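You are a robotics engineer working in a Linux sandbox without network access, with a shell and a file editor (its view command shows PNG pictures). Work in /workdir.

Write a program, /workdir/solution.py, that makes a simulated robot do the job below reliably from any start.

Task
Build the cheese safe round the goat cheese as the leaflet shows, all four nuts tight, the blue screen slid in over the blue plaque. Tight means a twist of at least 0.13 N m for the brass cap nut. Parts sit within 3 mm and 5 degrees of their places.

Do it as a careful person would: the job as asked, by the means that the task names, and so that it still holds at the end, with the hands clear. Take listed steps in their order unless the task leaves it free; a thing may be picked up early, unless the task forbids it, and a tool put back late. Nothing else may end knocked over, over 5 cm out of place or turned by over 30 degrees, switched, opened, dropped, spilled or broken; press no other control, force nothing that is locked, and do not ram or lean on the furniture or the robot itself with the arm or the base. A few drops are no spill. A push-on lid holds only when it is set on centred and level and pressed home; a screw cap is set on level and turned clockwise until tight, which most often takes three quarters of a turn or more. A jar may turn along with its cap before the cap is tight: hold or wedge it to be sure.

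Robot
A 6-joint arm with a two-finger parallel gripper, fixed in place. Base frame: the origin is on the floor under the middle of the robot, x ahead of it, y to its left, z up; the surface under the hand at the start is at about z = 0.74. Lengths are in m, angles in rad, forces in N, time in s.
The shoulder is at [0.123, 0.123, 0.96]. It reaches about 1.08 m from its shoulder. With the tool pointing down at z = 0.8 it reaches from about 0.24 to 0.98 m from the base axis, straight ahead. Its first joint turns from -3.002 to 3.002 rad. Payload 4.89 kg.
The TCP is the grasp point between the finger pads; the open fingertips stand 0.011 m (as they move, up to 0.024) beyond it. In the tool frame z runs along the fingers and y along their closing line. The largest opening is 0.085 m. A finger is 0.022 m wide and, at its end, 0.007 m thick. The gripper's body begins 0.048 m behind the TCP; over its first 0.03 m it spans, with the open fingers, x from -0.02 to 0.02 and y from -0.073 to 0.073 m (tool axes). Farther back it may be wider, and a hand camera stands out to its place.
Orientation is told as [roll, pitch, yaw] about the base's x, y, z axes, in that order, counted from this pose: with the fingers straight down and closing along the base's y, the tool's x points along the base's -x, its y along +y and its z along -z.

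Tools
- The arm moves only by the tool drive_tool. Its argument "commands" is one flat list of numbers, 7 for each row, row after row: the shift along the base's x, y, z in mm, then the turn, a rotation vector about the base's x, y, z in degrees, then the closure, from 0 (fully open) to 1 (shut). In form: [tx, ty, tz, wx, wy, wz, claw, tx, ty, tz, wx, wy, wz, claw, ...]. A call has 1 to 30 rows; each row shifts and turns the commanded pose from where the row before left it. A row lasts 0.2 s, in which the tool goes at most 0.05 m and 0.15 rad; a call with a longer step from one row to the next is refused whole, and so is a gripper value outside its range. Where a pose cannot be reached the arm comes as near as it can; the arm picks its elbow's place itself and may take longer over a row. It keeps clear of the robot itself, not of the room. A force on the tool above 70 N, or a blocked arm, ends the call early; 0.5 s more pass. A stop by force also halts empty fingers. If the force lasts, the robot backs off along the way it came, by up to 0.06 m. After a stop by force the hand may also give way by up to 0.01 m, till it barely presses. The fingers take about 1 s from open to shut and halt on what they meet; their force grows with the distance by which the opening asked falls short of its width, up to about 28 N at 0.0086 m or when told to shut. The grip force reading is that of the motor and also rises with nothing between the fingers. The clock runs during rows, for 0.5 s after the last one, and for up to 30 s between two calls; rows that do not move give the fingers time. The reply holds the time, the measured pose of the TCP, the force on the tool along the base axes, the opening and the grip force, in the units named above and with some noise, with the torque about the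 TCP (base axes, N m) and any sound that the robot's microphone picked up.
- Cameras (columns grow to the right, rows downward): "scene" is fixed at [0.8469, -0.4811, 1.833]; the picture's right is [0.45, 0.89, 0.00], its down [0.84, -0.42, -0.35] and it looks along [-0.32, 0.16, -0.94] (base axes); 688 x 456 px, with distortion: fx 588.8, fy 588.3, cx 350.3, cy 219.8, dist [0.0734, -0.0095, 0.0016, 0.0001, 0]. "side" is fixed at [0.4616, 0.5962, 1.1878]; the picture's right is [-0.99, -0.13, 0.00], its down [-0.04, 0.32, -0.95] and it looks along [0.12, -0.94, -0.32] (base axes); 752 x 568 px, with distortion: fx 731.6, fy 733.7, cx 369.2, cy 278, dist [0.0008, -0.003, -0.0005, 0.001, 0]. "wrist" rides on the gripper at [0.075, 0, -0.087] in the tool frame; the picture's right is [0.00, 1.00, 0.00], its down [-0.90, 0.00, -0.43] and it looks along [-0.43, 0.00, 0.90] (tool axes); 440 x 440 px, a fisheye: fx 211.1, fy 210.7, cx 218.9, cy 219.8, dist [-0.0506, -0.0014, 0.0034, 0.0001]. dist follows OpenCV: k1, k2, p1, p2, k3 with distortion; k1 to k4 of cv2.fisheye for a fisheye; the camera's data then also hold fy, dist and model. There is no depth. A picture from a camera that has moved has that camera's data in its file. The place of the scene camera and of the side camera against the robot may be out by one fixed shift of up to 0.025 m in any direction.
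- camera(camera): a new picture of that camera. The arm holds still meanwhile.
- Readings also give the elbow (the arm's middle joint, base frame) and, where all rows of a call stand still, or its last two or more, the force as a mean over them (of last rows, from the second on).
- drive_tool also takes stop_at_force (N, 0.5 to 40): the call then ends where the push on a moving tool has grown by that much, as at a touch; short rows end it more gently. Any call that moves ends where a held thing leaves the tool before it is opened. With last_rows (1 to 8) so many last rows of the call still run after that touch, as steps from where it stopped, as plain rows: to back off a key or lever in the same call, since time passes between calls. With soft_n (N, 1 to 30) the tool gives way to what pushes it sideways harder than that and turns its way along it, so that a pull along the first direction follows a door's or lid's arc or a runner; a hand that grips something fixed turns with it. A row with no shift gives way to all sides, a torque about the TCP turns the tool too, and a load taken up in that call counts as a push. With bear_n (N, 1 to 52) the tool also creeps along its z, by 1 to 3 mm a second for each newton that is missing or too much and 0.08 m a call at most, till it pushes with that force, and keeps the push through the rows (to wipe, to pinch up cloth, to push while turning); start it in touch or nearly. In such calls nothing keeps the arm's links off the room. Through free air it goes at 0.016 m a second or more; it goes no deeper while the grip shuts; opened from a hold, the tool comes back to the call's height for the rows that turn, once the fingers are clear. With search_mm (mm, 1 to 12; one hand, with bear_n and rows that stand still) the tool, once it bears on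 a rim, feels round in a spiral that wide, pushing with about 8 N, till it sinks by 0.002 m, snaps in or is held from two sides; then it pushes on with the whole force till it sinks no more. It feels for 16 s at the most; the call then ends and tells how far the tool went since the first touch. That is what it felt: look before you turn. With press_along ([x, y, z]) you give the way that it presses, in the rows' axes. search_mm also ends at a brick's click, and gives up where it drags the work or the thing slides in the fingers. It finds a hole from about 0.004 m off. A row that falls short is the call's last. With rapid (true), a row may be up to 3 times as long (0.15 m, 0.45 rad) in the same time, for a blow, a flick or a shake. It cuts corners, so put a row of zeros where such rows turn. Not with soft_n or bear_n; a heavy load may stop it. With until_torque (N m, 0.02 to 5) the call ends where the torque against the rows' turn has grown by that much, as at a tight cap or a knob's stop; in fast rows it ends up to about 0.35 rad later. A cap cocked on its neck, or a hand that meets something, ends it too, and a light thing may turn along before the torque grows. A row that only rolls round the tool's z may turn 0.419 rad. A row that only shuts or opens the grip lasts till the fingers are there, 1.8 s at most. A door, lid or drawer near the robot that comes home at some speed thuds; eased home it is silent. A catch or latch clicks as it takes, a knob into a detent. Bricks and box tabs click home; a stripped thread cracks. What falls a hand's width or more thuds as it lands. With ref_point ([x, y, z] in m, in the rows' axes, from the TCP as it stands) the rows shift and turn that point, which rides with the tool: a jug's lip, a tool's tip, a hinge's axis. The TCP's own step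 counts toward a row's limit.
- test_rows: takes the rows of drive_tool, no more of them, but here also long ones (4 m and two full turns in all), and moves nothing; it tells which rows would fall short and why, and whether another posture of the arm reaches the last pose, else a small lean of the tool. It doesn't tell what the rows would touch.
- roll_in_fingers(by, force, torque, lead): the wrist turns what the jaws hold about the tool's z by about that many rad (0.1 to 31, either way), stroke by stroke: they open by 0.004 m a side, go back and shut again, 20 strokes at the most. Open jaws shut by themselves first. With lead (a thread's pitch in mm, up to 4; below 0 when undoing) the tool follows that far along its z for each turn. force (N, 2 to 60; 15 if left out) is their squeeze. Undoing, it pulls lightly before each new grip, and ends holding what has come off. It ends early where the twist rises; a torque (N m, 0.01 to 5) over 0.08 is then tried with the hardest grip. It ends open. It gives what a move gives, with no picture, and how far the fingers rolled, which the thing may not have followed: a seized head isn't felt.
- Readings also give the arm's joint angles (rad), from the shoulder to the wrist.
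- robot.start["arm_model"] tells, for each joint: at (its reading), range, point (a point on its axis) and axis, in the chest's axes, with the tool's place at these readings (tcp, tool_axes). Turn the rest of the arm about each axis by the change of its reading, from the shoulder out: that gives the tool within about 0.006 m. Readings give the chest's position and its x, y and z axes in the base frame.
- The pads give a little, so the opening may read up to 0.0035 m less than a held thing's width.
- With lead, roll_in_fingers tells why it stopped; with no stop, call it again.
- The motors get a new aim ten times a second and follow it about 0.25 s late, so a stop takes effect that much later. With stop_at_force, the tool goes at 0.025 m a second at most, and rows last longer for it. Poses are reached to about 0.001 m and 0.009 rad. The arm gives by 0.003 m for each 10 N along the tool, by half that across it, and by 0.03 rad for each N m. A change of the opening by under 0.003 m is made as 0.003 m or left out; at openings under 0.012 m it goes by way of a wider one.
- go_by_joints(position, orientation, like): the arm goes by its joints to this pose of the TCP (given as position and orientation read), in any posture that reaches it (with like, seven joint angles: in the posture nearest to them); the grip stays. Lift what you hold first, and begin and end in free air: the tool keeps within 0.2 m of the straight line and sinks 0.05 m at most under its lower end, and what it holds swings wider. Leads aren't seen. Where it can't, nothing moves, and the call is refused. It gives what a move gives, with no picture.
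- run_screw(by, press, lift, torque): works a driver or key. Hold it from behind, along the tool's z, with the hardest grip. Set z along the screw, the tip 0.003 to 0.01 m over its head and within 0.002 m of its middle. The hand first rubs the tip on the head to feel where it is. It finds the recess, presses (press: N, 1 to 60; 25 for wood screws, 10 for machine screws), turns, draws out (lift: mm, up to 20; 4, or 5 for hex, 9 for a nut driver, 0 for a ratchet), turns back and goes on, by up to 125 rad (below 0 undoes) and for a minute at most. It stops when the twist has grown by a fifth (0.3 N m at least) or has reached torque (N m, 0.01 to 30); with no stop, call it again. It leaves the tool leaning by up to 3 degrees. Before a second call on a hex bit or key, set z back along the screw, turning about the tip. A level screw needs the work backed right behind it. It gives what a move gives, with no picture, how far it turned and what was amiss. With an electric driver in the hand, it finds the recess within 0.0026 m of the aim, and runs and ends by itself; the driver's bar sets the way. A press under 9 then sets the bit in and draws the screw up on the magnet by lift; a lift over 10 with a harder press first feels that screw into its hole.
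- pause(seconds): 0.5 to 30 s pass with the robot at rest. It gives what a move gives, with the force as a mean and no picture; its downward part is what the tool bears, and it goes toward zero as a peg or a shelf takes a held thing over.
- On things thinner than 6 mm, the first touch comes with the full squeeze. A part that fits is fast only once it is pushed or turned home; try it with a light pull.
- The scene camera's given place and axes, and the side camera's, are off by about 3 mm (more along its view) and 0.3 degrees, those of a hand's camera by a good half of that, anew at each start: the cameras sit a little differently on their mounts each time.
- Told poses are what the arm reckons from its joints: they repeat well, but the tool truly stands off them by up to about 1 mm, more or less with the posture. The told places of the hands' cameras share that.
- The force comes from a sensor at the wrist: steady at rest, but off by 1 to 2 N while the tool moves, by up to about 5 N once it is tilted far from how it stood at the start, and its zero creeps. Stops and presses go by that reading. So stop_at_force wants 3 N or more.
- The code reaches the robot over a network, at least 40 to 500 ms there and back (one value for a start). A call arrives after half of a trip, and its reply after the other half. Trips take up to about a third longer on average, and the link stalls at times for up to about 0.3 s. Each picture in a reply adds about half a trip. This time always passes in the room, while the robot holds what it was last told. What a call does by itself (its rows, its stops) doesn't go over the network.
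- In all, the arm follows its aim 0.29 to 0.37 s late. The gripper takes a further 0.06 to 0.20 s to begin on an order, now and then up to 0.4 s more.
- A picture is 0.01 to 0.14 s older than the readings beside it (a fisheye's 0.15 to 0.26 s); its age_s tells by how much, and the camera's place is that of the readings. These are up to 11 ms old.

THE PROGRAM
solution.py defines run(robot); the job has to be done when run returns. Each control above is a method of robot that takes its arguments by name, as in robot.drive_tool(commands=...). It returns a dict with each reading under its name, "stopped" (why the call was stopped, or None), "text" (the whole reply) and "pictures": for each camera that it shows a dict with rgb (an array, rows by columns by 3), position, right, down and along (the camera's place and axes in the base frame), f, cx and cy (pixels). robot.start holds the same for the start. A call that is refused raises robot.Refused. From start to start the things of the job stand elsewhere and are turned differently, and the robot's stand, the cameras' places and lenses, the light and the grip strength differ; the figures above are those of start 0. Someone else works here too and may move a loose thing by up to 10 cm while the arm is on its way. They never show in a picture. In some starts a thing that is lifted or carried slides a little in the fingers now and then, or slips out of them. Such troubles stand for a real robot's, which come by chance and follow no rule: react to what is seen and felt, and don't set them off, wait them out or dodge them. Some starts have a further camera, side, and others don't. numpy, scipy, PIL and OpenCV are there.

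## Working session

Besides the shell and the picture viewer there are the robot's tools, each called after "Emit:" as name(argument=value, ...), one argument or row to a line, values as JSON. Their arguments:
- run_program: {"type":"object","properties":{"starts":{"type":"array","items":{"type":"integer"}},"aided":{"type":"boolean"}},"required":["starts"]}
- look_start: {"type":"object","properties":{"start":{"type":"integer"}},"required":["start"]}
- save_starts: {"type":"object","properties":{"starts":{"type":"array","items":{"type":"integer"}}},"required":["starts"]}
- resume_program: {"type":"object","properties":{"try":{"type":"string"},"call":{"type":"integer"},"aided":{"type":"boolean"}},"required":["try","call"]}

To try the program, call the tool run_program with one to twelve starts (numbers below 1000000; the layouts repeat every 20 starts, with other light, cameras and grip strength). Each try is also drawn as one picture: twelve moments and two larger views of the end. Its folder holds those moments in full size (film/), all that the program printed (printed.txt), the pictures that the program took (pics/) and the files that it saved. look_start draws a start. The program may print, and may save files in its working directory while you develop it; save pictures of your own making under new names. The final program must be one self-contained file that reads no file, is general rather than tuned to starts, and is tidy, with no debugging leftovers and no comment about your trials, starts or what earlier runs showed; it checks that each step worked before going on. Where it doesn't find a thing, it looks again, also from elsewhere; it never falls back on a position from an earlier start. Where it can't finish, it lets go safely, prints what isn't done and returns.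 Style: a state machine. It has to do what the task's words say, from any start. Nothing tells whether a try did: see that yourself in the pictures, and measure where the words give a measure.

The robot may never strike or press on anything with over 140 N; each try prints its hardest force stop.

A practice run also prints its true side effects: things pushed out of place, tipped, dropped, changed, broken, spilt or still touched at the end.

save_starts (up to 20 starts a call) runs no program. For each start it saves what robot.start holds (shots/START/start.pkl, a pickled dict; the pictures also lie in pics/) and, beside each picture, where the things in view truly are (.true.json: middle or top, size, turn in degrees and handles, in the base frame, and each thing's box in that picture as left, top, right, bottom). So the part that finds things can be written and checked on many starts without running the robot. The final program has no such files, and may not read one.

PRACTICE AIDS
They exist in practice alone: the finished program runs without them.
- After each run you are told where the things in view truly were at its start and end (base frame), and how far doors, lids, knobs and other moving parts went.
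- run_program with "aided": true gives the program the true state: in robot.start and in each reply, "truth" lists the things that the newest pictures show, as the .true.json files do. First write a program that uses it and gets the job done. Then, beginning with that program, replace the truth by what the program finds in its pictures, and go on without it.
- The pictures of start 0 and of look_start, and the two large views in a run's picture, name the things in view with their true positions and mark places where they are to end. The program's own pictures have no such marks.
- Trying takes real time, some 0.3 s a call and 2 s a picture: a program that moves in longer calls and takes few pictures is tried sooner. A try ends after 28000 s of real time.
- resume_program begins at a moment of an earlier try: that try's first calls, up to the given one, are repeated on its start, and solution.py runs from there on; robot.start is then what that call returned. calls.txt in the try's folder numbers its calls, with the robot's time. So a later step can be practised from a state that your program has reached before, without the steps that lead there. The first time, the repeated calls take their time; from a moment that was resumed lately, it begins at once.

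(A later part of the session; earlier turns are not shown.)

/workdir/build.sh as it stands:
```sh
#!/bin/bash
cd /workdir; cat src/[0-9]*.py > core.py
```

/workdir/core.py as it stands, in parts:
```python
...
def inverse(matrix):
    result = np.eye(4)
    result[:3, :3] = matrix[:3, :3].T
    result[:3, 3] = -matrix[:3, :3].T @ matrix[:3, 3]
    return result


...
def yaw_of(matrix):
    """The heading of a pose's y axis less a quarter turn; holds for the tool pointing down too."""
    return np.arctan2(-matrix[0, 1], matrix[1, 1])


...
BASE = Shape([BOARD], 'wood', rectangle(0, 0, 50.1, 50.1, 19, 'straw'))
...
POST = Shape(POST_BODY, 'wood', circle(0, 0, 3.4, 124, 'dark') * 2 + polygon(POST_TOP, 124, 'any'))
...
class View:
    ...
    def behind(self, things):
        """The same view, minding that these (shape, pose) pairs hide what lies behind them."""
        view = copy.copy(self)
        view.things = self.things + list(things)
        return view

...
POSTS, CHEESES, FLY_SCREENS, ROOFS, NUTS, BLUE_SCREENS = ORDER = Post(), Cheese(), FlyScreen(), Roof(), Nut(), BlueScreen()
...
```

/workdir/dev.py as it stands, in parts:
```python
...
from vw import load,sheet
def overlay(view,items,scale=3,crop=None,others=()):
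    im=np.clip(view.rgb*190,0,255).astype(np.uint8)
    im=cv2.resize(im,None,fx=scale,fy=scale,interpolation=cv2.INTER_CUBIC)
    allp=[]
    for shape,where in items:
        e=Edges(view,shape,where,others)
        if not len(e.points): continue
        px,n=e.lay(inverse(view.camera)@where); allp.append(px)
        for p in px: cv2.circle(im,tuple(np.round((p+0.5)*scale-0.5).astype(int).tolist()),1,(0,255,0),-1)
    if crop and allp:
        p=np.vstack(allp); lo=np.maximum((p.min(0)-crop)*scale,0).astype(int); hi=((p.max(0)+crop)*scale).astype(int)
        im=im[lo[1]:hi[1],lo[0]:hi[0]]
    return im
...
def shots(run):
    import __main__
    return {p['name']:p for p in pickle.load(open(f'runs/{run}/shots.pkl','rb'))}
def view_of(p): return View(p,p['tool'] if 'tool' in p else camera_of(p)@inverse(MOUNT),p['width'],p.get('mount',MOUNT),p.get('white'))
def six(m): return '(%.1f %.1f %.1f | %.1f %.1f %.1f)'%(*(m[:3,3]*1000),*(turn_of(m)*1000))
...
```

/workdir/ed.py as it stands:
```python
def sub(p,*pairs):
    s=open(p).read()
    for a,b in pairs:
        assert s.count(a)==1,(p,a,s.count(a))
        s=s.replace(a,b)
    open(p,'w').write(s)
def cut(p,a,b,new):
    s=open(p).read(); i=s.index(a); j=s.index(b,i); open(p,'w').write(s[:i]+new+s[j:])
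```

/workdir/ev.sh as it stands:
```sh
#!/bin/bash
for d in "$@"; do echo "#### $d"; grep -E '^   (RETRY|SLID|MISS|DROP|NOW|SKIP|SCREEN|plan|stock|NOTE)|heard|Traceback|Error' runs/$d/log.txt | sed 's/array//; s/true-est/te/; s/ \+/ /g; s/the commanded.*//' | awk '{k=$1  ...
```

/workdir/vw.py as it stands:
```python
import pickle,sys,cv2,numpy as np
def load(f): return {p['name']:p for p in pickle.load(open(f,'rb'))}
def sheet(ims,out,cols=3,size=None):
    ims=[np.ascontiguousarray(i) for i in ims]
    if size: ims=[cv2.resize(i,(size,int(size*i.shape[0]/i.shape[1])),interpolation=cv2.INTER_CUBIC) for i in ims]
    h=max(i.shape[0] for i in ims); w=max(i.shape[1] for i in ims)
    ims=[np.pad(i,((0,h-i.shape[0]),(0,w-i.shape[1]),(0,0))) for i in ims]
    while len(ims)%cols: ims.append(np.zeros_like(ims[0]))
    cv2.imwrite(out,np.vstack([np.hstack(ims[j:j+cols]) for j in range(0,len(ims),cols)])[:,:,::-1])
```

Emit:
run_program(
  starts=[12,13,14,15,16,17,18,19,21,23],
  aided=true,
)

```text
start 12: the program crashed; ended at 382 s after 176 calls; force stops 0; side effects: cs screen0 is still touched; picture: runs/022_start12/film.png
truly, at the start (base frame, m): cheese safe base middle [0.412, -0.505, 0.817], turned 133.0 degrees; grooved post middle [0.329, -0.321, 0.802], turned -74.0 degrees; grooved post middle [0.449, -0.262, 0.802], turned -52.0 degrees; grooved post middle [0.243, -0.388, 0.802], turned 10.0 degrees; grooved post middle [0.638, -0.414, 0.802], turned -165.0 degrees; fly screen middle [0.575, -0.193, 0.805], turned -56.0 degrees; fly screen middle [0.607, -0.172, 0.805], turned -56.0 degrees; fly screen middle [0.638, -0.151, 0.805], turned -56.0 degrees; blue sliding screen middle [0.67, -0.129, 0.824], turned -56.0 degrees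; slotted roof board middle [0.173, -0.616, 0.758], turned 46.0 degrees; dry goat cheese middle [0.017, -0.732, 0.756], turned 20.0 degrees; brass cap nut middle [0.521, -0.369, 0.751], turned 82.0 degrees; brass cap nut middle [0.147, -0.809, 0.751], turned -174.0 degrees; brass cap nut middle [0.024, -0.569, 0.751], turned 3.0 degrees; brass cap nut middle [0.086, -0.851, 0.751], turned 61.0 degrees
truly, at the end (base frame, m): cheese safe base middle [0.415, -0.507, 0.817], turned 132.0 degrees; grooved post middle [0.528, -0.512, 0.816], turned 133.0 degrees; grooved post middle [0.301, -0.5, 0.816], turned -48.0 degrees; grooved post middle [0.409, -0.62, 0.816], turned 42.0 degrees; grooved post middle [0.42, -0.394, 0.816], turned -138.0 degrees; fly screen middle [0.355, -0.561, 0.944], turned -48.0 degrees; fly screen middle [0.607, -0.172, 0.805], turned -56.0 degrees; fly screen middle [0.638, -0.151, 0.805], turned -56.0 degrees; blue sliding screen middle [0.67, -0.129, 0.824], turned -56.0 degrees; slotted roof board middle [0.173, -0.616, 0.758], turned 46.0 degrees; dry goat cheese middle [0.415, -0.506, 0.774], turned 62.0 degrees; brass cap nut middle [0.521, -0.369, 0.751], turned 82.0 degrees; brass cap nut middle [0.147, -0.809, 0.751], turned -174.0 degrees; brass cap nut middle [0.024, -0.569, 0.751], turned 3.0 degrees; brass cap nut middle [0.086, -0.851, 0.751], turned 61.0 degrees; leaflet middle [0.543, -0.787, 0.873], turned -129.0 degrees
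Traceback (most recent call last):
  File "solution.py", line 1903, in run
    while state is not State.END: state=job.step(state)
                                        ~~~~~~~~^^^^^^^
  File "solution.py", line 1828, in step
    return super().step(state)
           ~~~~~~~~~~~~^^^^^^^
  File "solution.py", line 1250, in step
    return getattr(self, state.name.lower())()
           ~~~~~~~~~~~~~~~~~~~~~~~~~~~~~~~~~^^
  File "solution.py", line 1677, in slide_in
    for nudge in [(0, 0), (1.4, 0), (-1.4, 0), (0, 1.2), (0, -1.2), (2.6, 0), (-2.6, 0)] * is_centred + [None]:
                 ~~~~~~~~~~~~~~~~~~~~~~~~~~~~~~~~~~~~~~~~~~~~~~~~~~~~~~~~~~~~~~~~~~~~~~~~^~~~~~~~~~~~
TypeError: can't multiply sequence by non-int of type 'numpy.bool'

start 13: the program crashed; ended at 448 s after 188 calls; force stops 0; side effects: cs screen0 is still touched; picture: runs/022_start13/film.png
truly, at the start (base frame, m): cheese safe base middle [0.403, -0.348, 0.817], turned -38.0 degrees; grooved post middle [0.634, -0.33, 0.802], turned -53.0 degrees; grooved post middle [0.715, -0.318, 0.802], turned -23.0 degrees; grooved post middle [0.541, -0.42, 0.802], turned 43.0 degrees; grooved post middle [0.611, -0.411, 0.802], turned -87.0 degrees; fly screen middle [0.677, -0.102, 0.805], turned -72.0 degrees; fly screen middle [0.713, -0.09, 0.805], turned -72.0 degrees; fly screen middle [0.749, -0.078, 0.805], turned -72.0 degrees; blue sliding screen middle [0.786, -0.066, 0.824], turned -72.0 degrees; slotted roof board middle [0.199, -0.557, 0.758], turned -133.0 degrees; dry goat cheese middle [0.118, -0.73, 0.756], turned 148.0 degrees; brass cap nut middle [0.409, -0.578, 0.751], turned -74.0 degrees; brass cap nut middle [0.599, -0.469, 0.751], turned 24.0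 degrees; brass cap nut middle [0.447, -0.674, 0.751], turned 17.0 degrees; brass cap nut middle [0.261, -0.73, 0.751], turned -76.0 degrees
truly, at the end (base frame, m): cheese safe base middle [0.402, -0.347, 0.817], turned -40.0 degrees; grooved post middle [0.413, -0.46, 0.816], turned 50.0 degrees; grooved post middle [0.289, -0.358, 0.816], turned -39.0 degrees; grooved post middle [0.514, -0.336, 0.816], turned 140.0 degrees; grooved post middle [0.391, -0.235, 0.816], turned -130.0 degrees; fly screen middle [0.453, -0.286, 0.942], turned -40.0 degrees; fly screen middle [0.713, -0.09, 0.805], turned -72.0 degrees; fly screen middle [0.749, -0.078, 0.805], turned -72.0 degrees; blue sliding screen middle [0.786, -0.066, 0.824], turned -72.0 degrees; slotted roof board middle [0.199, -0.557, 0.758], turned -133.0 degrees; dry goat cheese middle [0.402, -0.348, 0.774], turned -177.0 degrees; brass cap nut middle [0.409, -0.578, 0.751], turned -74.0 degrees; brass cap nut middle [0.599, -0.469, 0.751], turned 24.0 degrees; brass cap nut middle [0.447, -0.674, 0.751], turned 17.0 degrees; brass cap nut middle [0.261, -0.73, 0.751], turned -76.0 degrees; screen holder middle [0.731, -0.084, 0.756], turned -162.0 degrees
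Traceback (most recent call last):
  File "solution.py", line 1903, in run
    while state is not State.END: state=job.step(state)
                                        ~~~~~~~~^^^^^^^
  File "solution.py", line 1828, in step
    return super().step(state)
           ~~~~~~~~~~~~^^^^^^^
  File "solution.py", line 1250, in step
    return getattr(self, state.name.lower())()
           ~~~~~~~~~~~~~~~~~~~~~~~~~~~~~~~~~^^
  File "solution.py", line 1677, in slide_in
    for nudge in [(0, 0), (1.4, 0), (-1.4, 0), (0, 1.2), (0, -1.2), (2.6, 0), (-2.6, 0)] * is_centred + [None]:
                 ~~~~~~~~~~~~~~~~~~~~~~~~~~~~~~~~~~~~~~~~~~~~~~~~~~~~~~~~~~~~~~~~~~~~~~~~^~~~~~~~~~~~
TypeError: can't multiply sequence by non-int of type 'numpy.bool'

start 14: the program crashed; ended at 408 s after 167 calls; force stops 0; side effects: cs screen0 is still touched; picture: runs/022_start14/film.png
truly, at the start (base frame, m): cheese safe base middle [0.411, -0.494, 0.817], turned -142.0 degrees; grooved post middle [0.518, -0.273, 0.802], turned 48.0 degrees; grooved post middle [0.575, -0.411, 0.802], turned 21.0 degrees; grooved post middle [0.797, -0.389, 0.802], turned 96.0 degrees; grooved post middle [0.726, -0.418, 0.802], turned -142.0 degrees; fly screen middle [0.625, -0.195, 0.805], turned -66.0 degrees; fly screen middle [0.66, -0.179, 0.805], turned -66.0 degrees; fly screen middle [0.695, -0.164, 0.805], turned -66.0 degrees; blue sliding screen middle [0.729, -0.148, 0.824], turned -66.0 degrees; slotted roof board middle [0.18, -0.628, 0.758], turned -130.0 degrees; dry goat cheese middle [0.061, -0.766, 0.756], turned -91.0 degrees; brass cap nut middle [0.452, -0.677, 0.751], turned -53.0 degrees; brass cap nut middle [0.335, -0.672, 0.751], turned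 96.0 degrees; brass cap nut middle [0.185, -0.898, 0.751], turned -170.0 degrees; brass cap nut middle [0.333, -0.73, 0.751], turned 128.0 degrees; leaflet middle [0.563, -0.771, 0.873], turned -139.0 degrees
truly, at the end (base frame, m): cheese safe base middle [0.411, -0.493, 0.817], turned -142.0 degrees; grooved post middle [0.397, -0.605, 0.816], turned 37.0 degrees; grooved post middle [0.298, -0.479, 0.816], turned -52.0 degrees; grooved post middle [0.523, -0.507, 0.816], turned 128.0 degrees; grooved post middle [0.425, -0.381, 0.816], turned -142.0 degrees; fly screen middle [0.474, -0.443, 0.924], turned -52.0 degrees; fly screen middle [0.66, -0.179, 0.805], turned -66.0 degrees; fly screen middle [0.695, -0.164, 0.805], turned -66.0 degrees; blue sliding screen middle [0.729, -0.148, 0.824], turned -66.0 degrees; slotted roof board middle [0.18, -0.628, 0.758], turned -130.0 degrees; dry goat cheese middle [0.411, -0.493, 0.774], turned -54.0 degrees; brass cap nut middle [0.452, -0.677, 0.751], turned -53.0 degrees; brass cap nut middle [0.335, -0.672, 0.751], turned 96.0 degrees; brass cap nut middle [0.185, -0.898, 0.751], turned -170.0 degrees; brass cap nut middle [0.333, -0.73, 0.751], turned 128.0 degrees; leaflet middle [0.563, -0.771, 0.873], turned -139.0 degrees
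Traceback (most recent call last):
  File "solution.py", line 1903, in run
    while state is not State.END: state=job.step(state)
                                        ~~~~~~~~^^^^^^^
  File "solution.py", line 1828, in step
    return super().step(state)
           ~~~~~~~~~~~~^^^^^^^
  File "solution.py", line 1250, in step
    return getattr(self, state.name.lower())()
           ~~~~~~~~~~~~~~~~~~~~~~~~~~~~~~~~~^^
  File "solution.py", line 1677, in slide_in
    for nudge in [(0, 0), (1.4, 0), (-1.4, 0), (0, 1.2), (0, -1.2), (2.6, 0), (-2.6, 0)] * is_centred + [None]:
                 ~~~~~~~~~~~~~~~~~~~~~~~~~~~~~~~~~~~~~~~~~~~~~~~~~~~~~~~~~~~~~~~~~~~~~~~~^~~~~~~~~~~~
TypeError: can't multiply sequence by non-int of type 'numpy.bool'

start 15: the program crashed; ended at 433 s after 175 calls; force stops 0; side effects: cs screen0 is still touched; picture: runs/022_start15/film.png
truly, at the start (base frame, m): cheese safe base middle [0.36, -0.332, 0.817], turned 147.0 degrees; grooved post middle [0.487, -0.203, 0.802], turned -83.0 degrees; grooved post middle [0.619, -0.383, 0.802], turned -81.0 degrees; grooved post middle [0.433, -0.166, 0.802], turned -37.0 degrees; grooved post middle [0.723, -0.239, 0.802], turned 124.0 degrees; fly screen middle [0.54, -0.112, 0.805], turned -34.0 degrees; fly screen middle [0.561, -0.08, 0.805], turned -34.0 degrees; fly screen middle [0.582, -0.048, 0.805], turned -34.0 degrees; blue sliding screen middle [0.603, -0.017, 0.824], turned -34.0 degrees; slotted roof board middle [0.166, -0.519, 0.758], turned -115.0 degrees; dry goat cheese middle [0.123, -0.803, 0.756], turned -1.0 degrees; brass cap nut middle [0.048, -0.68, 0.751], turned 16.0 degrees; brass cap nut middle [0.495, -0.447, 0.751], turned -31.0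 degrees; brass cap nut middle [-0.002, -0.654, 0.751], turned 123.0 degrees; brass cap nut middle [0.234, -0.797, 0.751], turned 115.0 degrees; screen holder middle [0.572, -0.064, 0.756], turned -124.0 degrees
truly, at the end (base frame, m): cheese safe base middle [0.36, -0.33, 0.817], turned 146.0 degrees; grooved post middle [0.338, -0.219, 0.816], turned -123.0 degrees; grooved post middle [0.383, -0.44, 0.816], turned 56.0 degrees; grooved post middle [0.249, -0.352, 0.816], turned -33.0 degrees; grooved post middle [0.472, -0.308, 0.816], turned 146.0 degrees; fly screen middle [0.316, -0.396, 0.943], turned -34.0 degrees; fly screen middle [0.561, -0.08, 0.805], turned -34.0 degrees; fly screen middle [0.582, -0.048, 0.805], turned -34.0 degrees; blue sliding screen middle [0.603, -0.017, 0.824], turned -34.0 degrees; slotted roof board middle [0.166, -0.519, 0.758], turned -115.0 degrees; dry goat cheese middle [0.361, -0.33, 0.774], turned 41.0 degrees; brass cap nut middle [0.048, -0.68, 0.751], turned 16.0 degrees; brass cap nut middle [0.495, -0.447, 0.751], turned -31.0 degrees; brass cap nut middle [-0.002, -0.654, 0.751], turned 123.0 degrees; brass cap nut middle [0.234, -0.797, 0.751], turned 115.0 degrees; leaflet middle [0.519, -0.698, 0.873], turned -130.0 degrees
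Traceback (most recent call last):
  File "solution.py", line 1903, in run
    while state is not State.END: state=job.step(state)
                                        ~~~~~~~~^^^^^^^
  File "solution.py", line 1828, in step
    return super().step(state)
           ~~~~~~~~~~~~^^^^^^^
  File "solution.py", line 1250, in step
    return getattr(self, state.name.lower())()
           ~~~~~~~~~~~~~~~~~~~~~~~~~~~~~~~~~^^
  File "solution.py", line 1677, in slide_in
    for nudge in [(0, 0), (1.4, 0), (-1.4, 0), (0, 1.2), (0, -1.2), (2.6, 0), (-2.6, 0)] * is_centred + [None]:
                 ~~~~~~~~~~~~~~~~~~~~~~~~~~~~~~~~~~~~~~~~~~~~~~~~~~~~~~~~~~~~~~~~~~~~~~~~^~~~~~~~~~~~
TypeError: can't multiply sequence by non-int of type 'numpy.bool'

start 16: the program crashed; ended at 363 s after 161 calls; force stops 0; side effects: cs screen0 is still touched; picture: runs/022_start16/film.png
truly, at the start (base frame, m): cheese safe base middle [0.457, -0.332, 0.817], turned -136.0 degrees; grooved post middle [0.659, -0.267, 0.802], turned -26.0 degrees; grooved post middle [0.677, 0.022, 0.802], turned 173.0 degrees; grooved post middle [0.282, -0.254, 0.802], turned -71.0 degrees; grooved post middle [0.644, -0.372, 0.802], turned 20.0 degrees; fly screen middle [0.724, -0.11, 0.805], turned -68.0 degrees; fly screen middle [0.759, -0.096, 0.805], turned -68.0 degrees; fly screen middle [0.794, -0.082, 0.805], turned -68.0 degrees; blue sliding screen middle [0.829, -0.067, 0.824], turned -68.0 degrees; slotted roof board middle [0.212, -0.448, 0.758], turned -127.0 degrees; dry goat cheese middle [0.109, -0.602, 0.756], turned 58.0 degrees; brass cap nut middle [0.389, -0.591, 0.751], turned -72.0 degrees; brass cap nut middle [0.589, -0.398, 0.751], turned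 -59.0 degrees; brass cap nut middle [0.58, -0.464, 0.751], turned 25.0 degrees; brass cap nut middle [0.509, -0.512, 0.751], turned 100.0 degrees; leaflet middle [0.637, -0.627, 0.873], turned -143.0 degrees
truly, at the end (base frame, m): cheese safe base middle [0.456, -0.332, 0.817], turned -136.0 degrees; grooved post middle [0.343, -0.33, 0.816], turned -46.0 degrees; grooved post middle [0.569, -0.334, 0.816], turned 133.0 degrees; grooved post middle [0.459, -0.218, 0.816], turned -137.0 degrees; grooved post middle [0.454, -0.445, 0.816], turned 44.0 degrees; fly screen middle [0.515, -0.278, 0.943], turned -47.0 degrees; fly screen middle [0.759, -0.096, 0.805], turned -68.0 degrees; fly screen middle [0.794, -0.082, 0.805], turned -68.0 degrees; blue sliding screen middle [0.829, -0.067, 0.824], turned -68.0 degrees; slotted roof board middle [0.212, -0.448, 0.758], turned -127.0 degrees; dry goat cheese middle [0.456, -0.332, 0.774], turned 101.0 degrees; brass cap nut middle [0.389, -0.591, 0.751], turned -72.0 degrees; brass cap nut middle [0.589, -0.398, 0.751], turned -59.0 degrees; brass cap nut middle [0.58, -0.464, 0.751], turned 25.0 degrees; brass cap nut middle [0.509, -0.512, 0.751], turned 100.0 degrees; leaflet middle [0.637, -0.627, 0.873], turned -143.0 degrees
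Traceback (most recent call last):
  File "solution.py", line 1903, in run
    while state is not State.END: state=job.step(state)
                                        ~~~~~~~~^^^^^^^
  File "solution.py", line 1828, in step
    return super().step(state)
           ~~~~~~~~~~~~^^^^^^^
  File "solution.py", line 1250, in step
    return getattr(self, state.name.lower())()
           ~~~~~~~~~~~~~~~~~~~~~~~~~~~~~~~~~^^
  File "solution.py", line 1677, in slide_in
    for nudge in [(0, 0), (1.4, 0), (-1.4, 0), (0, 1.2), (0, -1.2), (2.6, 0), (-2.6, 0)] * is_centred + [None]:
                 ~~~~~~~~~~~~~~~~~~~~~~~~~~~~~~~~~~~~~~~~~~~~~~~~~~~~~~~~~~~~~~~~~~~~~~~~^~~~~~~~~~~~
TypeError: can't multiply sequence by non-int of type 'numpy.bool'

start 17: the program crashed; ended at 573 s after 239 calls; force stops 0; side effects: cs screen0 is still touched; picture: runs/022_start17/film.png
truly, at the start (base frame, m): cheese safe base middle [0.365, -0.371, 0.817], turned -126.0 degrees; grooved post middle [0.518, -0.491, 0.802], turned 21.0 degrees; grooved post middle [0.617, -0.379, 0.802], turned -128.0 degrees; grooved post middle [0.703, -0.36, 0.802], turned 43.0 degrees; grooved post middle [0.665, -0.428, 0.802], turned 91.0 degrees; fly screen middle [0.5, -0.184, 0.805], turned -43.0 degrees; fly screen middle [0.526, -0.156, 0.805], turned -43.0 degrees; fly screen middle [0.552, -0.129, 0.805], turned -43.0 degrees; blue sliding screen middle [0.578, -0.101, 0.824], turned -43.0 degrees; slotted roof board middle [0.125, -0.525, 0.758], turned -128.0 degrees; dry goat cheese middle [0.18, -0.735, 0.756], turned 9.0 degrees; brass cap nut middle [0.45, -0.557, 0.751], turned -63.0 degrees; brass cap nut middle [0.373, -0.67, 0.751], turned -30.0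 degrees; brass cap nut middle [0.278, -0.651, 0.751], turned 124.0 degrees; brass cap nut middle [0.347, -0.581, 0.751], turned -56.0 degrees; screen holder middle [0.539, -0.143, 0.756], turned -133.0 degrees
truly, at the end (base frame, m): cheese safe base middle [0.363, -0.369, 0.817], turned -126.0 degrees; grooved post middle [0.382, -0.481, 0.816], turned 55.0 degrees; grooved post middle [0.345, -0.257, 0.816], turned -126.0 degrees; grooved post middle [0.475, -0.351, 0.816], turned 144.0 degrees; grooved post middle [0.252, -0.387, 0.816], turned -35.0 degrees; fly screen middle [0.41, -0.304, 0.935], turned -35.0 degrees; fly screen middle [0.526, -0.156, 0.805], turned -43.0 degrees; fly screen middle [0.552, -0.129, 0.805], turned -43.0 degrees; blue sliding screen middle [0.578, -0.101, 0.824], turned -43.0 degrees; slotted roof board middle [0.125, -0.525, 0.758], turned -128.0 degrees; dry goat cheese middle [0.364, -0.37, 0.774], turned 48.0 degrees; brass cap nut middle [0.45, -0.557, 0.751], turned -63.0 degrees; brass cap nut middle [0.373, -0.67, 0.751], turned -30.0 degrees; brass cap nut middle [0.278, -0.651, 0.751], turned 124.0 degrees; brass cap nut middle [0.347, -0.581, 0.751], turned -56.0 degrees; screen holder middle [0.539, -0.143, 0.756], turned -133.0 degrees
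post: it does not go in
Traceback (most recent call last):
  File "solution.py", line 1903, in run
    while state is not State.END: state=job.step(state)
                                        ~~~~~~~~^^^^^^^
  File "solution.py", line 1828, in step
    return super().step(state)
           ~~~~~~~~~~~~^^^^^^^
  File "solution.py", line 1250, in step
    return getattr(self, state.name.lower())()
           ~~~~~~~~~~~~~~~~~~~~~~~~~~~~~~~~~^^
  File "solution.py", line 1677, in slide_in
    for nudge in [(0, 0), (1.4, 0), (-1.4, 0), (0, 1.2), (0, -1.2), (2.6, 0), (-2.6, 0)] * is_centred + [None]:
                 ~~~~~~~~~~~~~~~~~~~~~~~~~~~~~~~~~~~~~~~~~~~~~~~~~~~~~~~~~~~~~~~~~~~~~~~~^~~~~~~~~~~~
TypeError: can't multiply sequence by non-int of type 'numpy.bool'

start 18: the program crashed; ended at 376 s after 174 calls; force stops 0; side effects: cs screen0 is still touched; picture: runs/022_start18/film.png
truly, at the start (base frame, m): cheese safe base middle [0.398, -0.386, 0.817], turned -136.0 degrees; grooved post middle [0.441, -0.178, 0.802], turned -117.0 degrees; grooved post middle [0.645, -0.466, 0.802], turned 76.0 degrees; grooved post middle [0.267, -0.312, 0.802], turned 118.0 degrees; grooved post middle [0.583, -0.419, 0.802], turned 73.0 degrees; fly screen middle [0.689, -0.288, 0.805], turned -11.0 degrees; fly screen middle [0.696, -0.25, 0.805], turned -11.0 degrees; fly screen middle [0.703, -0.213, 0.805], turned -11.0 degrees; blue sliding screen middle [0.71, -0.176, 0.824], turned -11.0 degrees; slotted roof board middle [0.202, -0.54, 0.758], turned -135.0 degrees; dry goat cheese middle [0.378, -0.673, 0.756], turned -63.0 degrees; brass cap nut middle [0.47, -0.25, 0.751], turned 157.0 degrees; brass cap nut middle [0.17, -0.749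, 0.751], turned 131.0 degrees; brass cap nut middle [0.147, -0.667, 0.751], turned 43.0 degrees; brass cap nut middle [0.593, -0.486, 0.751], turned -129.0 degrees
truly, at the end (base frame, m): cheese safe base middle [0.398, -0.387, 0.817], turned -136.0 degrees; grooved post middle [0.4, -0.274, 0.816], turned -137.0 degrees; grooved post middle [0.511, -0.389, 0.816], turned 134.0 degrees; grooved post middle [0.285, -0.384, 0.816], turned -46.0 degrees; grooved post middle [0.395, -0.5, 0.816], turned 44.0 degrees; fly screen middle [0.456, -0.332, 0.942], turned -46.0 degrees; fly screen middle [0.696, -0.25, 0.805], turned -11.0 degrees; fly screen middle [0.703, -0.213, 0.805], turned -11.0 degrees; blue sliding screen middle [0.71, -0.176, 0.824], turned -11.0 degrees; slotted roof board middle [0.202, -0.54, 0.758], turned -135.0 degrees; dry goat cheese middle [0.398, -0.385, 0.774], turned -52.0 degrees; brass cap nut middle [0.47, -0.25, 0.751], turned 157.0 degrees; brass cap nut middle [0.17, -0.749, 0.751], turned 131.0 degrees; brass cap nut middle [0.147, -0.667, 0.751], turned 43.0 degrees; brass cap nut middle [0.593, -0.486, 0.751], turned -129.0 degrees; screen holder middle [0.699, -0.232, 0.756], turned -101.0 degrees
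cheese: stopped in row 8: the held thing left the tool; the commanded pose is now the measured one
Traceback (most recent call last):
  File "solution.py", line 1903, in run
    while state is not State.END: state=job.step(state)
                                        ~~~~~~~~^^^^^^^
  File "solution.py", line 1828, in step
    return super().step(state)
           ~~~~~~~~~~~~^^^^^^^
  File "solution.py", line 1250, in step
    return getattr(self, state.name.lower())()
           ~~~~~~~~~~~~~~~~~~~~~~~~~~~~~~~~~^^
  File "solution.py", line 1677, in slide_in
    for nudge in [(0, 0), (1.4, 0), (-1.4, 0), (0, 1.2), (0, -1.2), (2.6, 0), (-2.6, 0)] * is_centred + [None]:
                 ~~~~~~~~~~~~~~~~~~~~~~~~~~~~~~~~~~~~~~~~~~~~~~~~~~~~~~~~~~~~~~~~~~~~~~~~^~~~~~~~~~~~
TypeError: can't multiply sequence by non-int of type 'numpy.bool'

start 19: the program crashed; ended at 357 s after 174 calls; force stops 0; side effects: cs screen0 is still touched; picture: runs/022_start19/film.png
truly, at the start (base frame, m): cheese safe base middle [0.525, -0.395, 0.817], turned -27.0 degrees; grooved post middle [0.736, -0.36, 0.802], turned 19.0 degrees; grooved post middle [0.399, -0.273, 0.802], turned 163.0 degrees; grooved post middle [0.588, -0.142, 0.802], turned -49.0 degrees; grooved post middle [0.636, -0.177, 0.802], turned 7.0 degrees; fly screen middle [0.783, -0.204, 0.805], turned -26.0 degrees; fly screen middle [0.8, -0.17, 0.805], turned -26.0 degrees; fly screen middle [0.816, -0.136, 0.805], turned -26.0 degrees; blue sliding screen middle [0.833, -0.102, 0.824], turned -26.0 degrees; slotted roof board middle [0.267, -0.499, 0.758], turned 135.0 degrees; dry goat cheese middle [0.182, -0.647, 0.756], turned 148.0 degrees; brass cap nut middle [0.275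, -0.72, 0.751], turned 108.0 degrees; brass cap nut middle [0.467, -0.569, 0.751], turned -54.0 degrees; brass cap nut middle [0.252, -0.777, 0.751], turned 94.0 degrees; brass cap nut middle [0.389, -0.645, 0.751], turned -177.0 degrees; screen holder middle [0.808, -0.153, 0.756], turned -116.0 degrees
truly, at the end (base frame, m): cheese safe base middle [0.526, -0.394, 0.817], turned -27.0 degrees; grooved post middle [0.491, -0.286, 0.816], turned -116.0 degrees; grooved post middle [0.634, -0.359, 0.816], turned 154.0 degrees; grooved post middle [0.419, -0.429, 0.816], turned -27.0 degrees; grooved post middle [0.561, -0.501, 0.816], turned 63.0 degrees; fly screen middle [0.561, -0.322, 0.942], turned -26.0 degrees; fly screen middle [0.8, -0.17, 0.805], turned -26.0 degrees; fly screen middle [0.816, -0.136, 0.805], turned -26.0 degrees; blue sliding screen middle [0.833, -0.102, 0.824], turned -26.0 degrees; slotted roof board middle [0.267, -0.499, 0.758], turned 135.0 degrees; dry goat cheese middle [0.525, -0.393, 0.774], turned -161.0 degrees; brass cap nut middle [0.275, -0.72, 0.751], turned 108.0 degrees; brass cap nut middle [0.467, -0.569, 0.751], turned -54.0 degrees; brass cap nut middle [0.252, -0.777, 0.751], turned 94.0 degrees; brass cap nut middle [0.389, -0.645, 0.751], turned -177.0 degrees; leaflet middle [0.64, -0.642, 0.873], turned -136.0 degrees
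cheese: stopped in row 7: the held thing left the tool; the commanded pose is now the measured one
Traceback (most recent call last):
  File "solution.py", line 1903, in run
    while state is not State.END: state=job.step(state)
                                        ~~~~~~~~^^^^^^^
  File "solution.py", line 1828, in step
    return super().step(state)
           ~~~~~~~~~~~~^^^^^^^
  File "solution.py", line 1250, in step
    return getattr(self, state.name.lower())()
           ~~~~~~~~~~~~~~~~~~~~~~~~~~~~~~~~~^^
  File "solution.py", line 1677, in slide_in
    for nudge in [(0, 0), (1.4, 0), (-1.4, 0), (0, 1.2), (0, -1.2), (2.6, 0), (-2.6, 0)] * is_centred + [None]:
                 ~~~~~~~~~~~~~~~~~~~~~~~~~~~~~~~~~~~~~~~~~~~~~~~~~~~~~~~~~~~~~~~~~~~~~~~~^~~~~~~~~~~~
TypeError: can't multiply sequence by non-int of type 'numpy.bool'

start 21: the program crashed; ended at 476 s after 200 calls; force stops 0; side effects: cs screen0 is still touched; picture: runs/022_start21/film.png
truly, at the start (base frame, m): cheese safe base middle [0.349, -0.443, 0.817], turned 46.0 degrees; grooved post middle [0.51, -0.504, 0.802], turned 166.0 degrees; grooved post middle [0.552, -0.371, 0.802], turned -170.0 degrees; grooved post middle [0.464, -0.355, 0.802], turned -139.0 degrees; grooved post middle [0.528, -0.427, 0.802], turned -55.0 degrees; fly screen middle [0.664, -0.262, 0.805], turned -38.0 degrees; fly screen middle [0.687, -0.232, 0.805], turned -38.0 degrees; fly screen middle [0.711, -0.202, 0.805], turned -38.0 degrees; blue sliding screen middle [0.734, -0.172, 0.824], turned -38.0 degrees; slotted roof board middle [0.212, -0.676, 0.758], turned -140.0 degrees; dry goat cheese middle [0.101, -0.803, 0.756], turned 118.0 degrees; brass cap nut middle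 [0.452, -0.566, 0.751], turned -47.0 degrees; brass cap nut middle [0.481, -0.593, 0.751], turned -178.0 degrees; brass cap nut middle [0.378, -0.858, 0.751], turned -69.0 degrees; brass cap nut middle [0.048, -0.635, 0.751], turned 114.0 degrees
truly, at the end (base frame, m): cheese safe base middle [0.349, -0.445, 0.817], turned 45.0 degrees; grooved post middle [0.235, -0.446, 0.816], turned -45.0 degrees; grooved post middle [0.461, -0.444, 0.816], turned 135.0 degrees; grooved post middle [0.348, -0.331, 0.816], turned -135.0 degrees; grooved post middle [0.349, -0.558, 0.816], turned 45.0 degrees; fly screen middle [0.405, -0.388, 0.942], turned -45.0 degrees; fly screen middle [0.687, -0.232, 0.805], turned -38.0 degrees; fly screen middle [0.711, -0.202, 0.805], turned -38.0 degrees; blue sliding screen middle [0.734, -0.172, 0.824], turned -38.0 degrees; slotted roof board middle [0.212, -0.676, 0.758], turned -140.0 degrees; dry goat cheese middle [0.348, -0.443, 0.774], turned 148.0 degrees; brass cap nut middle [0.452, -0.566, 0.751], turned -47.0 degrees; brass cap nut middle [0.481, -0.593, 0.751], turned -178.0 degrees; brass cap nut middle [0.378, -0.858, 0.751], turned -69.0 degrees; brass cap nut middle [0.048, -0.635, 0.751], turned 114.0 degrees; screen holder middle [0.699, -0.217, 0.756], turned -128.0 degrees
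Traceback (most recent call last):
  File "solution.py", line 1903, in run
    while state is not State.END: state=job.step(state)
                                        ~~~~~~~~^^^^^^^
  File "solution.py", line 1828, in step
    return super().step(state)
           ~~~~~~~~~~~~^^^^^^^
  File "solution.py", line 1250, in step
    return getattr(self, state.name.lower())()
           ~~~~~~~~~~~~~~~~~~~~~~~~~~~~~~~~~^^
  File "solution.py", line 1677, in slide_in
    for nudge in [(0, 0), (1.4, 0), (-1.4, 0), (0, 1.2), (0, -1.2), (2.6, 0), (-2.6, 0)] * is_centred + [None]:
                 ~~~~~~~~~~~~~~~~~~~~~~~~~~~~~~~~~~~~~~~~~~~~~~~~~~~~~~~~~~~~~~~~~~~~~~~~^~~~~~~~~~~~
TypeError: can't multiply sequence by non-int of type 'numpy.bool'

start 23: the program crashed; ended at 524 s after 214 calls; force stops 0; side effects: cs screen0 is still touched; picture: runs/022_start23/film.png
truly, at the start (base frame, m): cheese safe base middle [0.481, -0.004, 0.817], turned -93.0 degrees; grooved post middle [0.673, -0.045, 0.802], turned 141.0 degrees; grooved post middle [0.555, 0.239, 0.802], turned -99.0 degrees; grooved post middle [0.522, 0.172, 0.802], turned -6.0 degrees; grooved post middle [0.696, 0.371, 0.802], turned -70.0 degrees; fly screen middle [0.457, 0.301, 0.805], turned 2.0 degrees; fly screen middle [0.456, 0.339, 0.805], turned 2.0 degrees; fly screen middle [0.455, 0.377, 0.805], turned 2.0 degrees; blue sliding screen middle [0.454, 0.415, 0.824], turned 2.0 degrees; slotted roof board middle [0.406, -0.256, 0.758], turned -179.0 degrees; dry goat cheese middle [0.482, -0.462, 0.756], turned -138.0 degrees; brass cap nut middle [0.613, -0.364, 0.751], turned 114.0 degrees; brass cap nut middle [0.631, -0.095, 0.751], turned -140.0 degrees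; brass cap nut middle [0.597, -0.235, 0.751], turned -81.0 degrees; brass cap nut middle [0.671, -0.518, 0.751], turned 127.0 degrees
truly, at the end (base frame, m): cheese safe base middle [0.482, -0.004, 0.817], turned -93.0 degrees; grooved post middle [0.557, -0.088, 0.816], turned 87.0 degrees; grooved post middle [0.565, 0.072, 0.816], turned 177.0 degrees; grooved post middle [0.398, -0.08, 0.82], turned -3.0 degrees; grooved post middle [0.406, 0.08, 0.816], turned -93.0 degrees; fly screen middle [0.486, 0.075, 0.941], turned -3.0 degrees; fly screen middle [0.456, 0.339, 0.805], turned 2.0 degrees; fly screen middle [0.455, 0.377, 0.805], turned 2.0 degrees; blue sliding screen middle [0.454, 0.415, 0.824], turned 2.0 degrees; slotted roof board middle [0.406, -0.256, 0.758], turned -179.0 degrees; dry goat cheese middle [0.482, -0.004, 0.774], turned -96.0 degrees; brass cap nut middle [0.613, -0.364, 0.751], turned 114.0 degrees; brass cap nut middle [0.631, -0.095, 0.751], turned -140.0 degrees; brass cap nut middle [0.597, -0.235, 0.751], turned -81.0 degrees; brass cap nut middle [0.671, -0.518, 0.751], turned 127.0 degrees; screen holder middle [0.456, 0.358, 0.756], turned -88.0 degrees
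post: it is not home
post: it has moved
post: it is not where it was
post: none is seen
Traceback (most recent call last):
  File "solution.py", line 1903, in run
    while state is not State.END: state=job.step(state)
                                        ~~~~~~~~^^^^^^^
  File "solution.py", line 1828, in step
    return super().step(state)
           ~~~~~~~~~~~~^^^^^^^
  File "solution.py", line 1250, in step
    return getattr(self, state.name.lower())()
           ~~~~~~~~~~~~~~~~~~~~~~~~~~~~~~~~~^^
  File "solution.py", line 1677, in slide_in
    for nudge in [(0, 0), (1.4, 0), (-1.4, 0), (0, 1.2), (0, -1.2), (2.6, 0), (-2.6, 0)] * is_centred + [None]:
                 ~~~~~~~~~~~~~~~~~~~~~~~~~~~~~~~~~~~~~~~~~~~~~~~~~~~~~~~~~~~~~~~~~~~~~~~~^~~~~~~~~~~~
TypeError: can't multiply sequence by non-int of type 'numpy.bool'
```

```bash
cd /workdir && python3 - <<'E'
from ed import *
sub('src/70_job.py',("""        for nudge in [(0, 0), (1.4, 0), (-1.4, 0), (0, 1.2), (0, -1.2), (2.6, 0), (-2.6, 0)] * is_centred + [None]:""",
"""        for nudge in ((0, 0), (1.4, 0), (-1.4, 0), (0, 1.2), (0, -1.2), (2.6, 0), (-2.6, 0), None) if is_centred else (None,):"""))
E
W=170 ./ev.sh 022_start{17,18,19,21,23} | grep -v stock; n=$(grep -n 'not home' runs/022_start23/log.txt | head -1 | cut -d: -f1); sed -n "$((n-22)),$((n+14))p" runs/022_start23/log.txt | cut -c1-200
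```

```text
#### 022_start17
 SLID post ALIGN #98 (-1.7 -0.2 4.2 | -0 12 6) True te (([ 1.18, 0.34, -2.22]), 0)
 RETRY post INSERT -> PARK #127 it does not go in
 MISS post PARK #129 (0.0 0.0 -0.1 | -1 0 0) True te (([ 2.07, 0.54, -15.16]), 1)
 SCREEN OFF #233 [-0.59 0.03 5.52] 0
 SCREEN OFF #236 [-0.69 -0.08 5.35] 0
#### 022_start18
 SLID post ALIGN #81 (-1.4 0.3 4.6 | 5 13 3) True te (([ 0.9 , -0.28, -1.85]), 0)
 #130 drive 18 z 970.1 F [-0.4, 0.1, -0.2] w 50.0 0.0 heard: thud | stopped in row 8: the held thing left the tool; 
 RETRY cheese ALIGN -> RECOVER #130 stopped in row 8: the held thing left the tool; 
 DROP cheese from [ 380.8 -670.73 203.29] origin [ 379.8 -673.26] base [ 398.67 -386.48] t 4.7
 NOW [([0.379, -0.673, 0.756], 0)]
#### 022_start19
 RETRY cheese ALIGN -> RECOVER #150 stopped in row 7: the held thing left the tool; 
 DROP cheese from [ 525.69 -393.77 93.57] origin [ 181.03 -648.81] base [ 525.95 -393.85] t 16.9
 NOW [([0.525, -0.393, 0.774], 0)]
#### 022_start21
#### 022_start23
 RETRY post VERIFY -> LOCATE #76 it is not home
 RETRY post APPROACH -> LOCATE #80 it has moved
 RETRY post LOCATE -> SURVEY #82 it is not where it was
 RETRY post CHOOSE -> SURVEY #156 none is seen
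 RETRY post CHOOSE -> SURVEY #178 none is seen
 SKIP post
   track #62 0.83 [0.25 0.19 0.06] true-est [-3.43  0.33]
  #63 drive 21 3.5 z 1008.0 F [0.0, -0.3, 0.1] w 30.0 19.6 stopped in row 6: touch
   lower post 140.6
  #64 drive 1 7 1.5 [0, 0, -1] z 1005.7 F [0.29, -0.08, 5.89] w 30.0 20.4 the tool went since the first touch: [0.0004, -0.0001, -0.002]
  #65 drive 16 3.5 z 1005.7 F [-0.3, 0.0, 0.6] w 30.0 19.8 stopped in row 3: touch
   lower post 138.3
  #66 drive 2 z 1008.8 F [0.2, -0.6, -1.5] w 30.0 19.9 
   track #67 0.83 [-0.2  -0.26  0.06] true-est [-3.18  0.11]
  #68 drive 2 z 1008.5 F [0.2, -0.4, -1.3] w 30.0 19.5 
  #69 drive 19 3.5 z 992.5 F [-0.1, -0.4, -0.9] w 30.0 19.9 stopped in row 19: touch
   lower post 125.0
  #70 drive 1 7 2 [0, 0, -1] z 912.5 F [-0.28, -0.5, -0.56] w 30.0 19.8 
  #71 drive 13 3.5 z 876.5 F [0.1, -0.6, -0.9] w 30.0 19.9 
  #72 drive 15 3.5 z 869.6 F [0.6, -0.6, -0.1] w 30.0 19.8 stopped in row 10: touch
   lower post 2.1
== RELEASE:post call 72 t 192
  #73 drive 3 z 869.6 F [0.53, -0.69, -0.28] w 42.6 0.0 
  #74 drive 7 z 909.6 F [0.0, 0.2, -0.4] w 42.6 0.1 
== VERIFY:post call 74 t 196
  #75 drive 13 z 999.2 F [-0.8, -0.8, 0.0] w 42.6 0.0 
   track #76 0.99 [ 0.02 -2.07 -0.01] true-est [-0.11  0.02]
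   seen post #76 [0.83, 0.85, 0.86, 0.47] (1.0 0.2 6.0 | -0 0 -1) true [ 0.06 -0.36  4.72]
   RETRY post VERIFY -> LOCATE #76 it is not home
== LOCATE:post call 76 t 200
  #77 drive 7 z 964.7 F [-0.1, -0.5, 0.0] w 42.6 0.0 
== APPROACH:post call 78 t 203
  #79 drive 3 z 926.9 F [0.0, -0.3, 0.3] w 48.3 0.2 
   RETRY post APPROACH -> LOCATE #80 it has moved
== LOCATE:post call 80 t 205
  #81 drive 7 z 964.4 F [-0.3, -0.2, -0.1] w 48.3 0.0 
   RETRY post LOCATE -> SURVEY #82 it is not where it was
== SURVEY:post call 82 t 208
  #83 drive 17 z 1119.8 F [0.3, -0.3, -0.4] w 48.3 0.0 
  #85 drive 12 z 1119.4 F [-0.2, -0.3, -0.1] w 48.3 0.0 
  #87 drive 12 z 1119.8 F [-0.4, -0.2, -0.1] w 48.3 0.1 
  #89 drive 11 z 1119.5 F [0.4, 0.2, -0.3] w 48.3 0.0 
  #91 drive 10 z 1119.5 F [0.1, -0.8, -0.3] w 48.3 0.1 
```

```bash
cd /workdir && n=$(grep -n 'not go in' runs/022_start17/log.txt | head -1 | cut -d: -f1); sed -n "$((n-70)),$((n+1))p" runs/022_start17/log.txt | grep -E 'lower|search|went|since|track|==|RETRY|drive 1 7' | sed 's/ \+/ /g' | cut -c1-260; for s in 12 13 14 15 16 17 18 19 21 23; do echo -n "$s: "; grep -E 'lower post|RELEASE:post' runs/022_start$s/log.txt | awk '{if($1=="lower") printf "%s ",$3; else printf "| "}'; echo; done
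```

```text
 track #76 0.97 [-1.05 1.28 -0.03] true-est [ 1.04 -1.3 ]
 track #79 0.95 [ 0.3 -0.19 0.1 ] true-est [ 1.37 -1.17]
== INSERT:post call 79 t 163
 lower post 0.6
== RELEASE:post call 83 t 181
== VERIFY:post call 85 t 185
 track #87 0.97 [-0.37 1.07 -0.08] true-est [-0.71 -0.85]
== CHOOSE:post call 87 t 188
== LOCATE:post call 87 t 188
== APPROACH:post call 89 t 192
== GRASP:post call 92 t 201
== LIFT:post call 94 t 203
== ALIGN:post call 96 t 206
 track #98 0.95 [ 0.51 -1.12 -0.02] true-est [ 0.5 -1.08]
 track #101 0.96 [ 0.05 0.09 -0.02] true-est [ 0.45 -0.99]
== INSERT:post call 101 t 217
 lower post 139.5
 track #104 0.96 [ 0.05 -0.12 -0.06] true-est [ 0.57 -1.03]
 lower post 139.7
 #106 drive 1 7 1.5 [0, 0, -1] z 1008.7 F [-0.07, 0.41, 6.12] w 30.0 20.5 the tool went since the first touch: [-0.0004, -0.0011, -0.0024]
 lower post 137.1
 track #109 0.97 [-0.07 0.04 -0.07] true-est [ 0.5 -1.06]
 lower post 137.1
 #113 drive 1 7 2 [0, 0, -1] z 1005.7 F [-0.19, 0.26, 5.96] w 30.0 20.8 the tool went since the first touch: [0.0014, -0.0007, -0.0029]
 lower post 134.2
 track #116 0.95 [0.04 0.34 0.01] true-est [ 0.25 -0.83]
 lower post 134.2
 #120 drive 1 7 2.5 [0, 0, -1] z 1002.0 F [0.1, 0.54, 6.1] w 30.0 20.7 the tool went since the first touch: [-0.0021, -0.0009, -0.0037]
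 lower post 130.5
 track #123 0.97 [ 0.29 -0.18 -0.12] true-est [ 0.56 -0.69]
 lower post 130.5
 #126 drive 1 7 3 [0, 0, -1] z 997.9 F [-0.05, 0.44, 6.03] w 30.0 20.6 the tool went since the first touch: [-0.0001, -0.0018, -0.0038]
 lower post 126.6
 RETRY post INSERT -> PARK #127 it does not go in
== PARK:post call 127 t 314
12: 4.1 4.0 -0.5 | 0.1 | 127.5 0.2 0.2 | 127.8 127.8 26.8 22.8 0.4 | 
13: -0.4 | 127.5 127.6 4.5 4.1 4.2 0.1 0.1 | 4.1 3.8 -0.2 | 3.8 3.9 -0.3 | 
14: 4.3 3.9 0.2 | 127.6 127.5 3.8 3.9 -0.1 | 0.3 | 0.1 | 
15: 3.8 4.0 -0.5 | 0.3 | 127.6 4.6 0.2 | 127.4 127.3 12.1 3.5 -1.0 | 
16: -0.8 | -0.0 | 127.6 127.3 3.9 3.6 -0.3 | 3.9 -0.1 -0.1 | 
17: 4.1 0.4 0.3 | 0.6 | 139.5 139.7 137.1 137.1 134.2 134.2 130.5 130.5 126.6 127.7 127.7 4.3 3.2 -2.6 | 127.6 56.9 -0.7 | 
18: 0.2 | 4.4 0.4 0.4 | -0.0 | 4.2 4.1 0.3 | 
19: 0.3 | -0.0 | 127.5 127.5 4.4 -0.0 -0.0 | 127.7 127.4 21.2 3.7 -1.5 | 
21: 4.2 4.1 -0.1 | 127.1 127.4 127.1 -0.2 -0.2 | 127.4 127.4 3.8 0.0 0.0 | 140.4 128.2 128.1 1.1 1.1 | 
23: 0.6 | 140.6 140.6 138.3 125.0 2.1 | 127.4 -0.1 -0.1 | 0.2 | 
```

```bash
cd /workdir && grep -E 'track|RETRY|== (ALIGN|VERIFY)' runs/022_start23/log.txt | head -12 | cut -c1-120; cat > l3.py <<'E'
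from dev import *
ims=[]
for run,n in (('022_start23','59'),('022_start23','62'),('022_start17','98'),('022_start17','101')):
    S=shots(run); p=S[n]; v=view_of(p)
    b=[x for x in p['read']['truth'] if x['name']=='cheese safe base'][0]
    nxt=[q for k,q in S.items() if int(k)>int(n)][0]
    print(n,p['tag'],b['centre'],b['yaw'],nxt['base'][:3,3],np.degrees(yaw_of(nxt['base'])),six(nxt['held']@inverse(p['gripped'])))
    items=[(POSTS.seen_held,v.tool@nxt['held'])]
    im=overlay(v,items,2); im2=overlay(v.behind([(POST,v.tool@nxt['held'])]),[(BASE,nxt['base'])],2); ims.append(np.maximum(im,im2)[60:660,140:740])
sheet(ims,'v/a.png',2,600)
E
sed -i 's/,others=()):/):/; s/Edges(view,shape,where,others)/Edges(view,shape,where)/' dev.py; ./build.sh; python3 l3.py
```

```text
== ALIGN:post call 29 t 66
   track #31 0.98 [-0.37  0.02 -0.12] true-est [-0.41 -0.72]
   track #34 0.97 [ 0.02 -0.33 -0.23] true-est [-0.08 -0.72]
== VERIFY:post call 41 t 103
   track #43 0.97 [0.64 0.06 0.07] true-est [-0.11 -0.07]
== ALIGN:post call 52 t 123
   track #54 0.82 [0.03 3.16 0.03] true-est [-3.26  0.15]
   track #57 0.85 [-0.09 -0.01  0.05] true-est [-3.25  0.06]
   track #62 0.83 [0.25 0.19 0.06] true-est [-3.43  0.33]
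   track #67 0.83 [-0.2  -0.26  0.06] true-est [-3.18  0.11]
== VERIFY:post call 74 t 196
   track #76 0.99 [ 0.02 -2.07 -0.01] true-est [-0.11  0.02]Traceback (most recent call last):
  File "/workdir/l3.py", line 4, in <module>
    S=shots(run); p=S[n]; v=view_of(p)
                    ~^^^
KeyError: '59'
```

View /workdir/v/a.png

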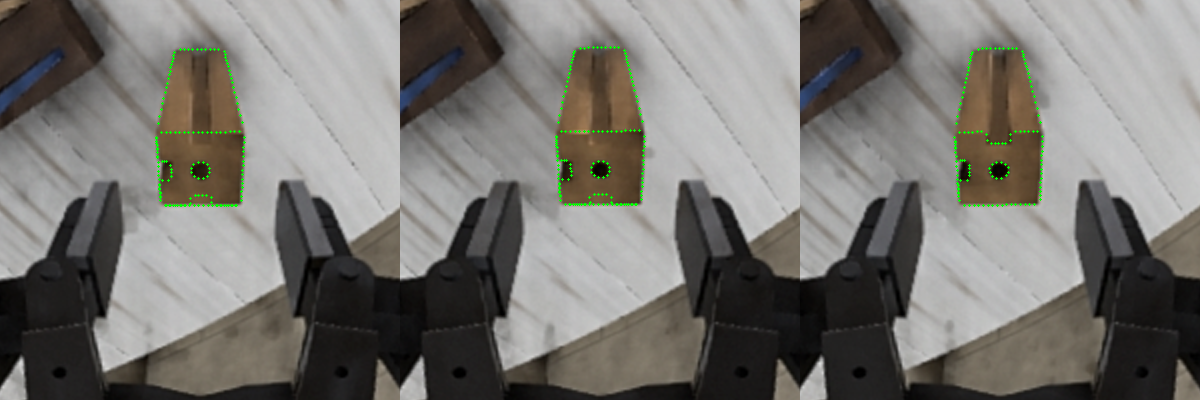

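```bash
cd /workdir && sed -i "s/'59'/'54'/; s/'62'/'57'/" l3.py && python3 l3.py
```

```text
54 ALIGN:post [0.481, -0.004, 0.817] -93.0 [ 0.48 -0.    0.74] -93.24116287115154 (-0.6 0.1 -0.1 | -1.7 0.0 0.3)
57 ALIGN:post [0.481, -0.004, 0.817] -93.0 [ 0.48 -0.    0.74] -93.18680667565862 (-0.7 0.1 -0.0 | -2.1 0.4 0.4)
98 ALIGN:post [0.364, -0.371, 0.817] -126.0 [ 0.36 -0.37  0.74] -125.50326314634684 (-2.1 -0.1 3.6 | 0.2 11.5 6.3)
101 ALIGN:post [0.364, -0.371, 0.817] -126.0 [ 0.36 -0.37  0.74] -125.58253386017756 (-2.2 -0.1 3.6 | 0.2 11.2 6.3)
```

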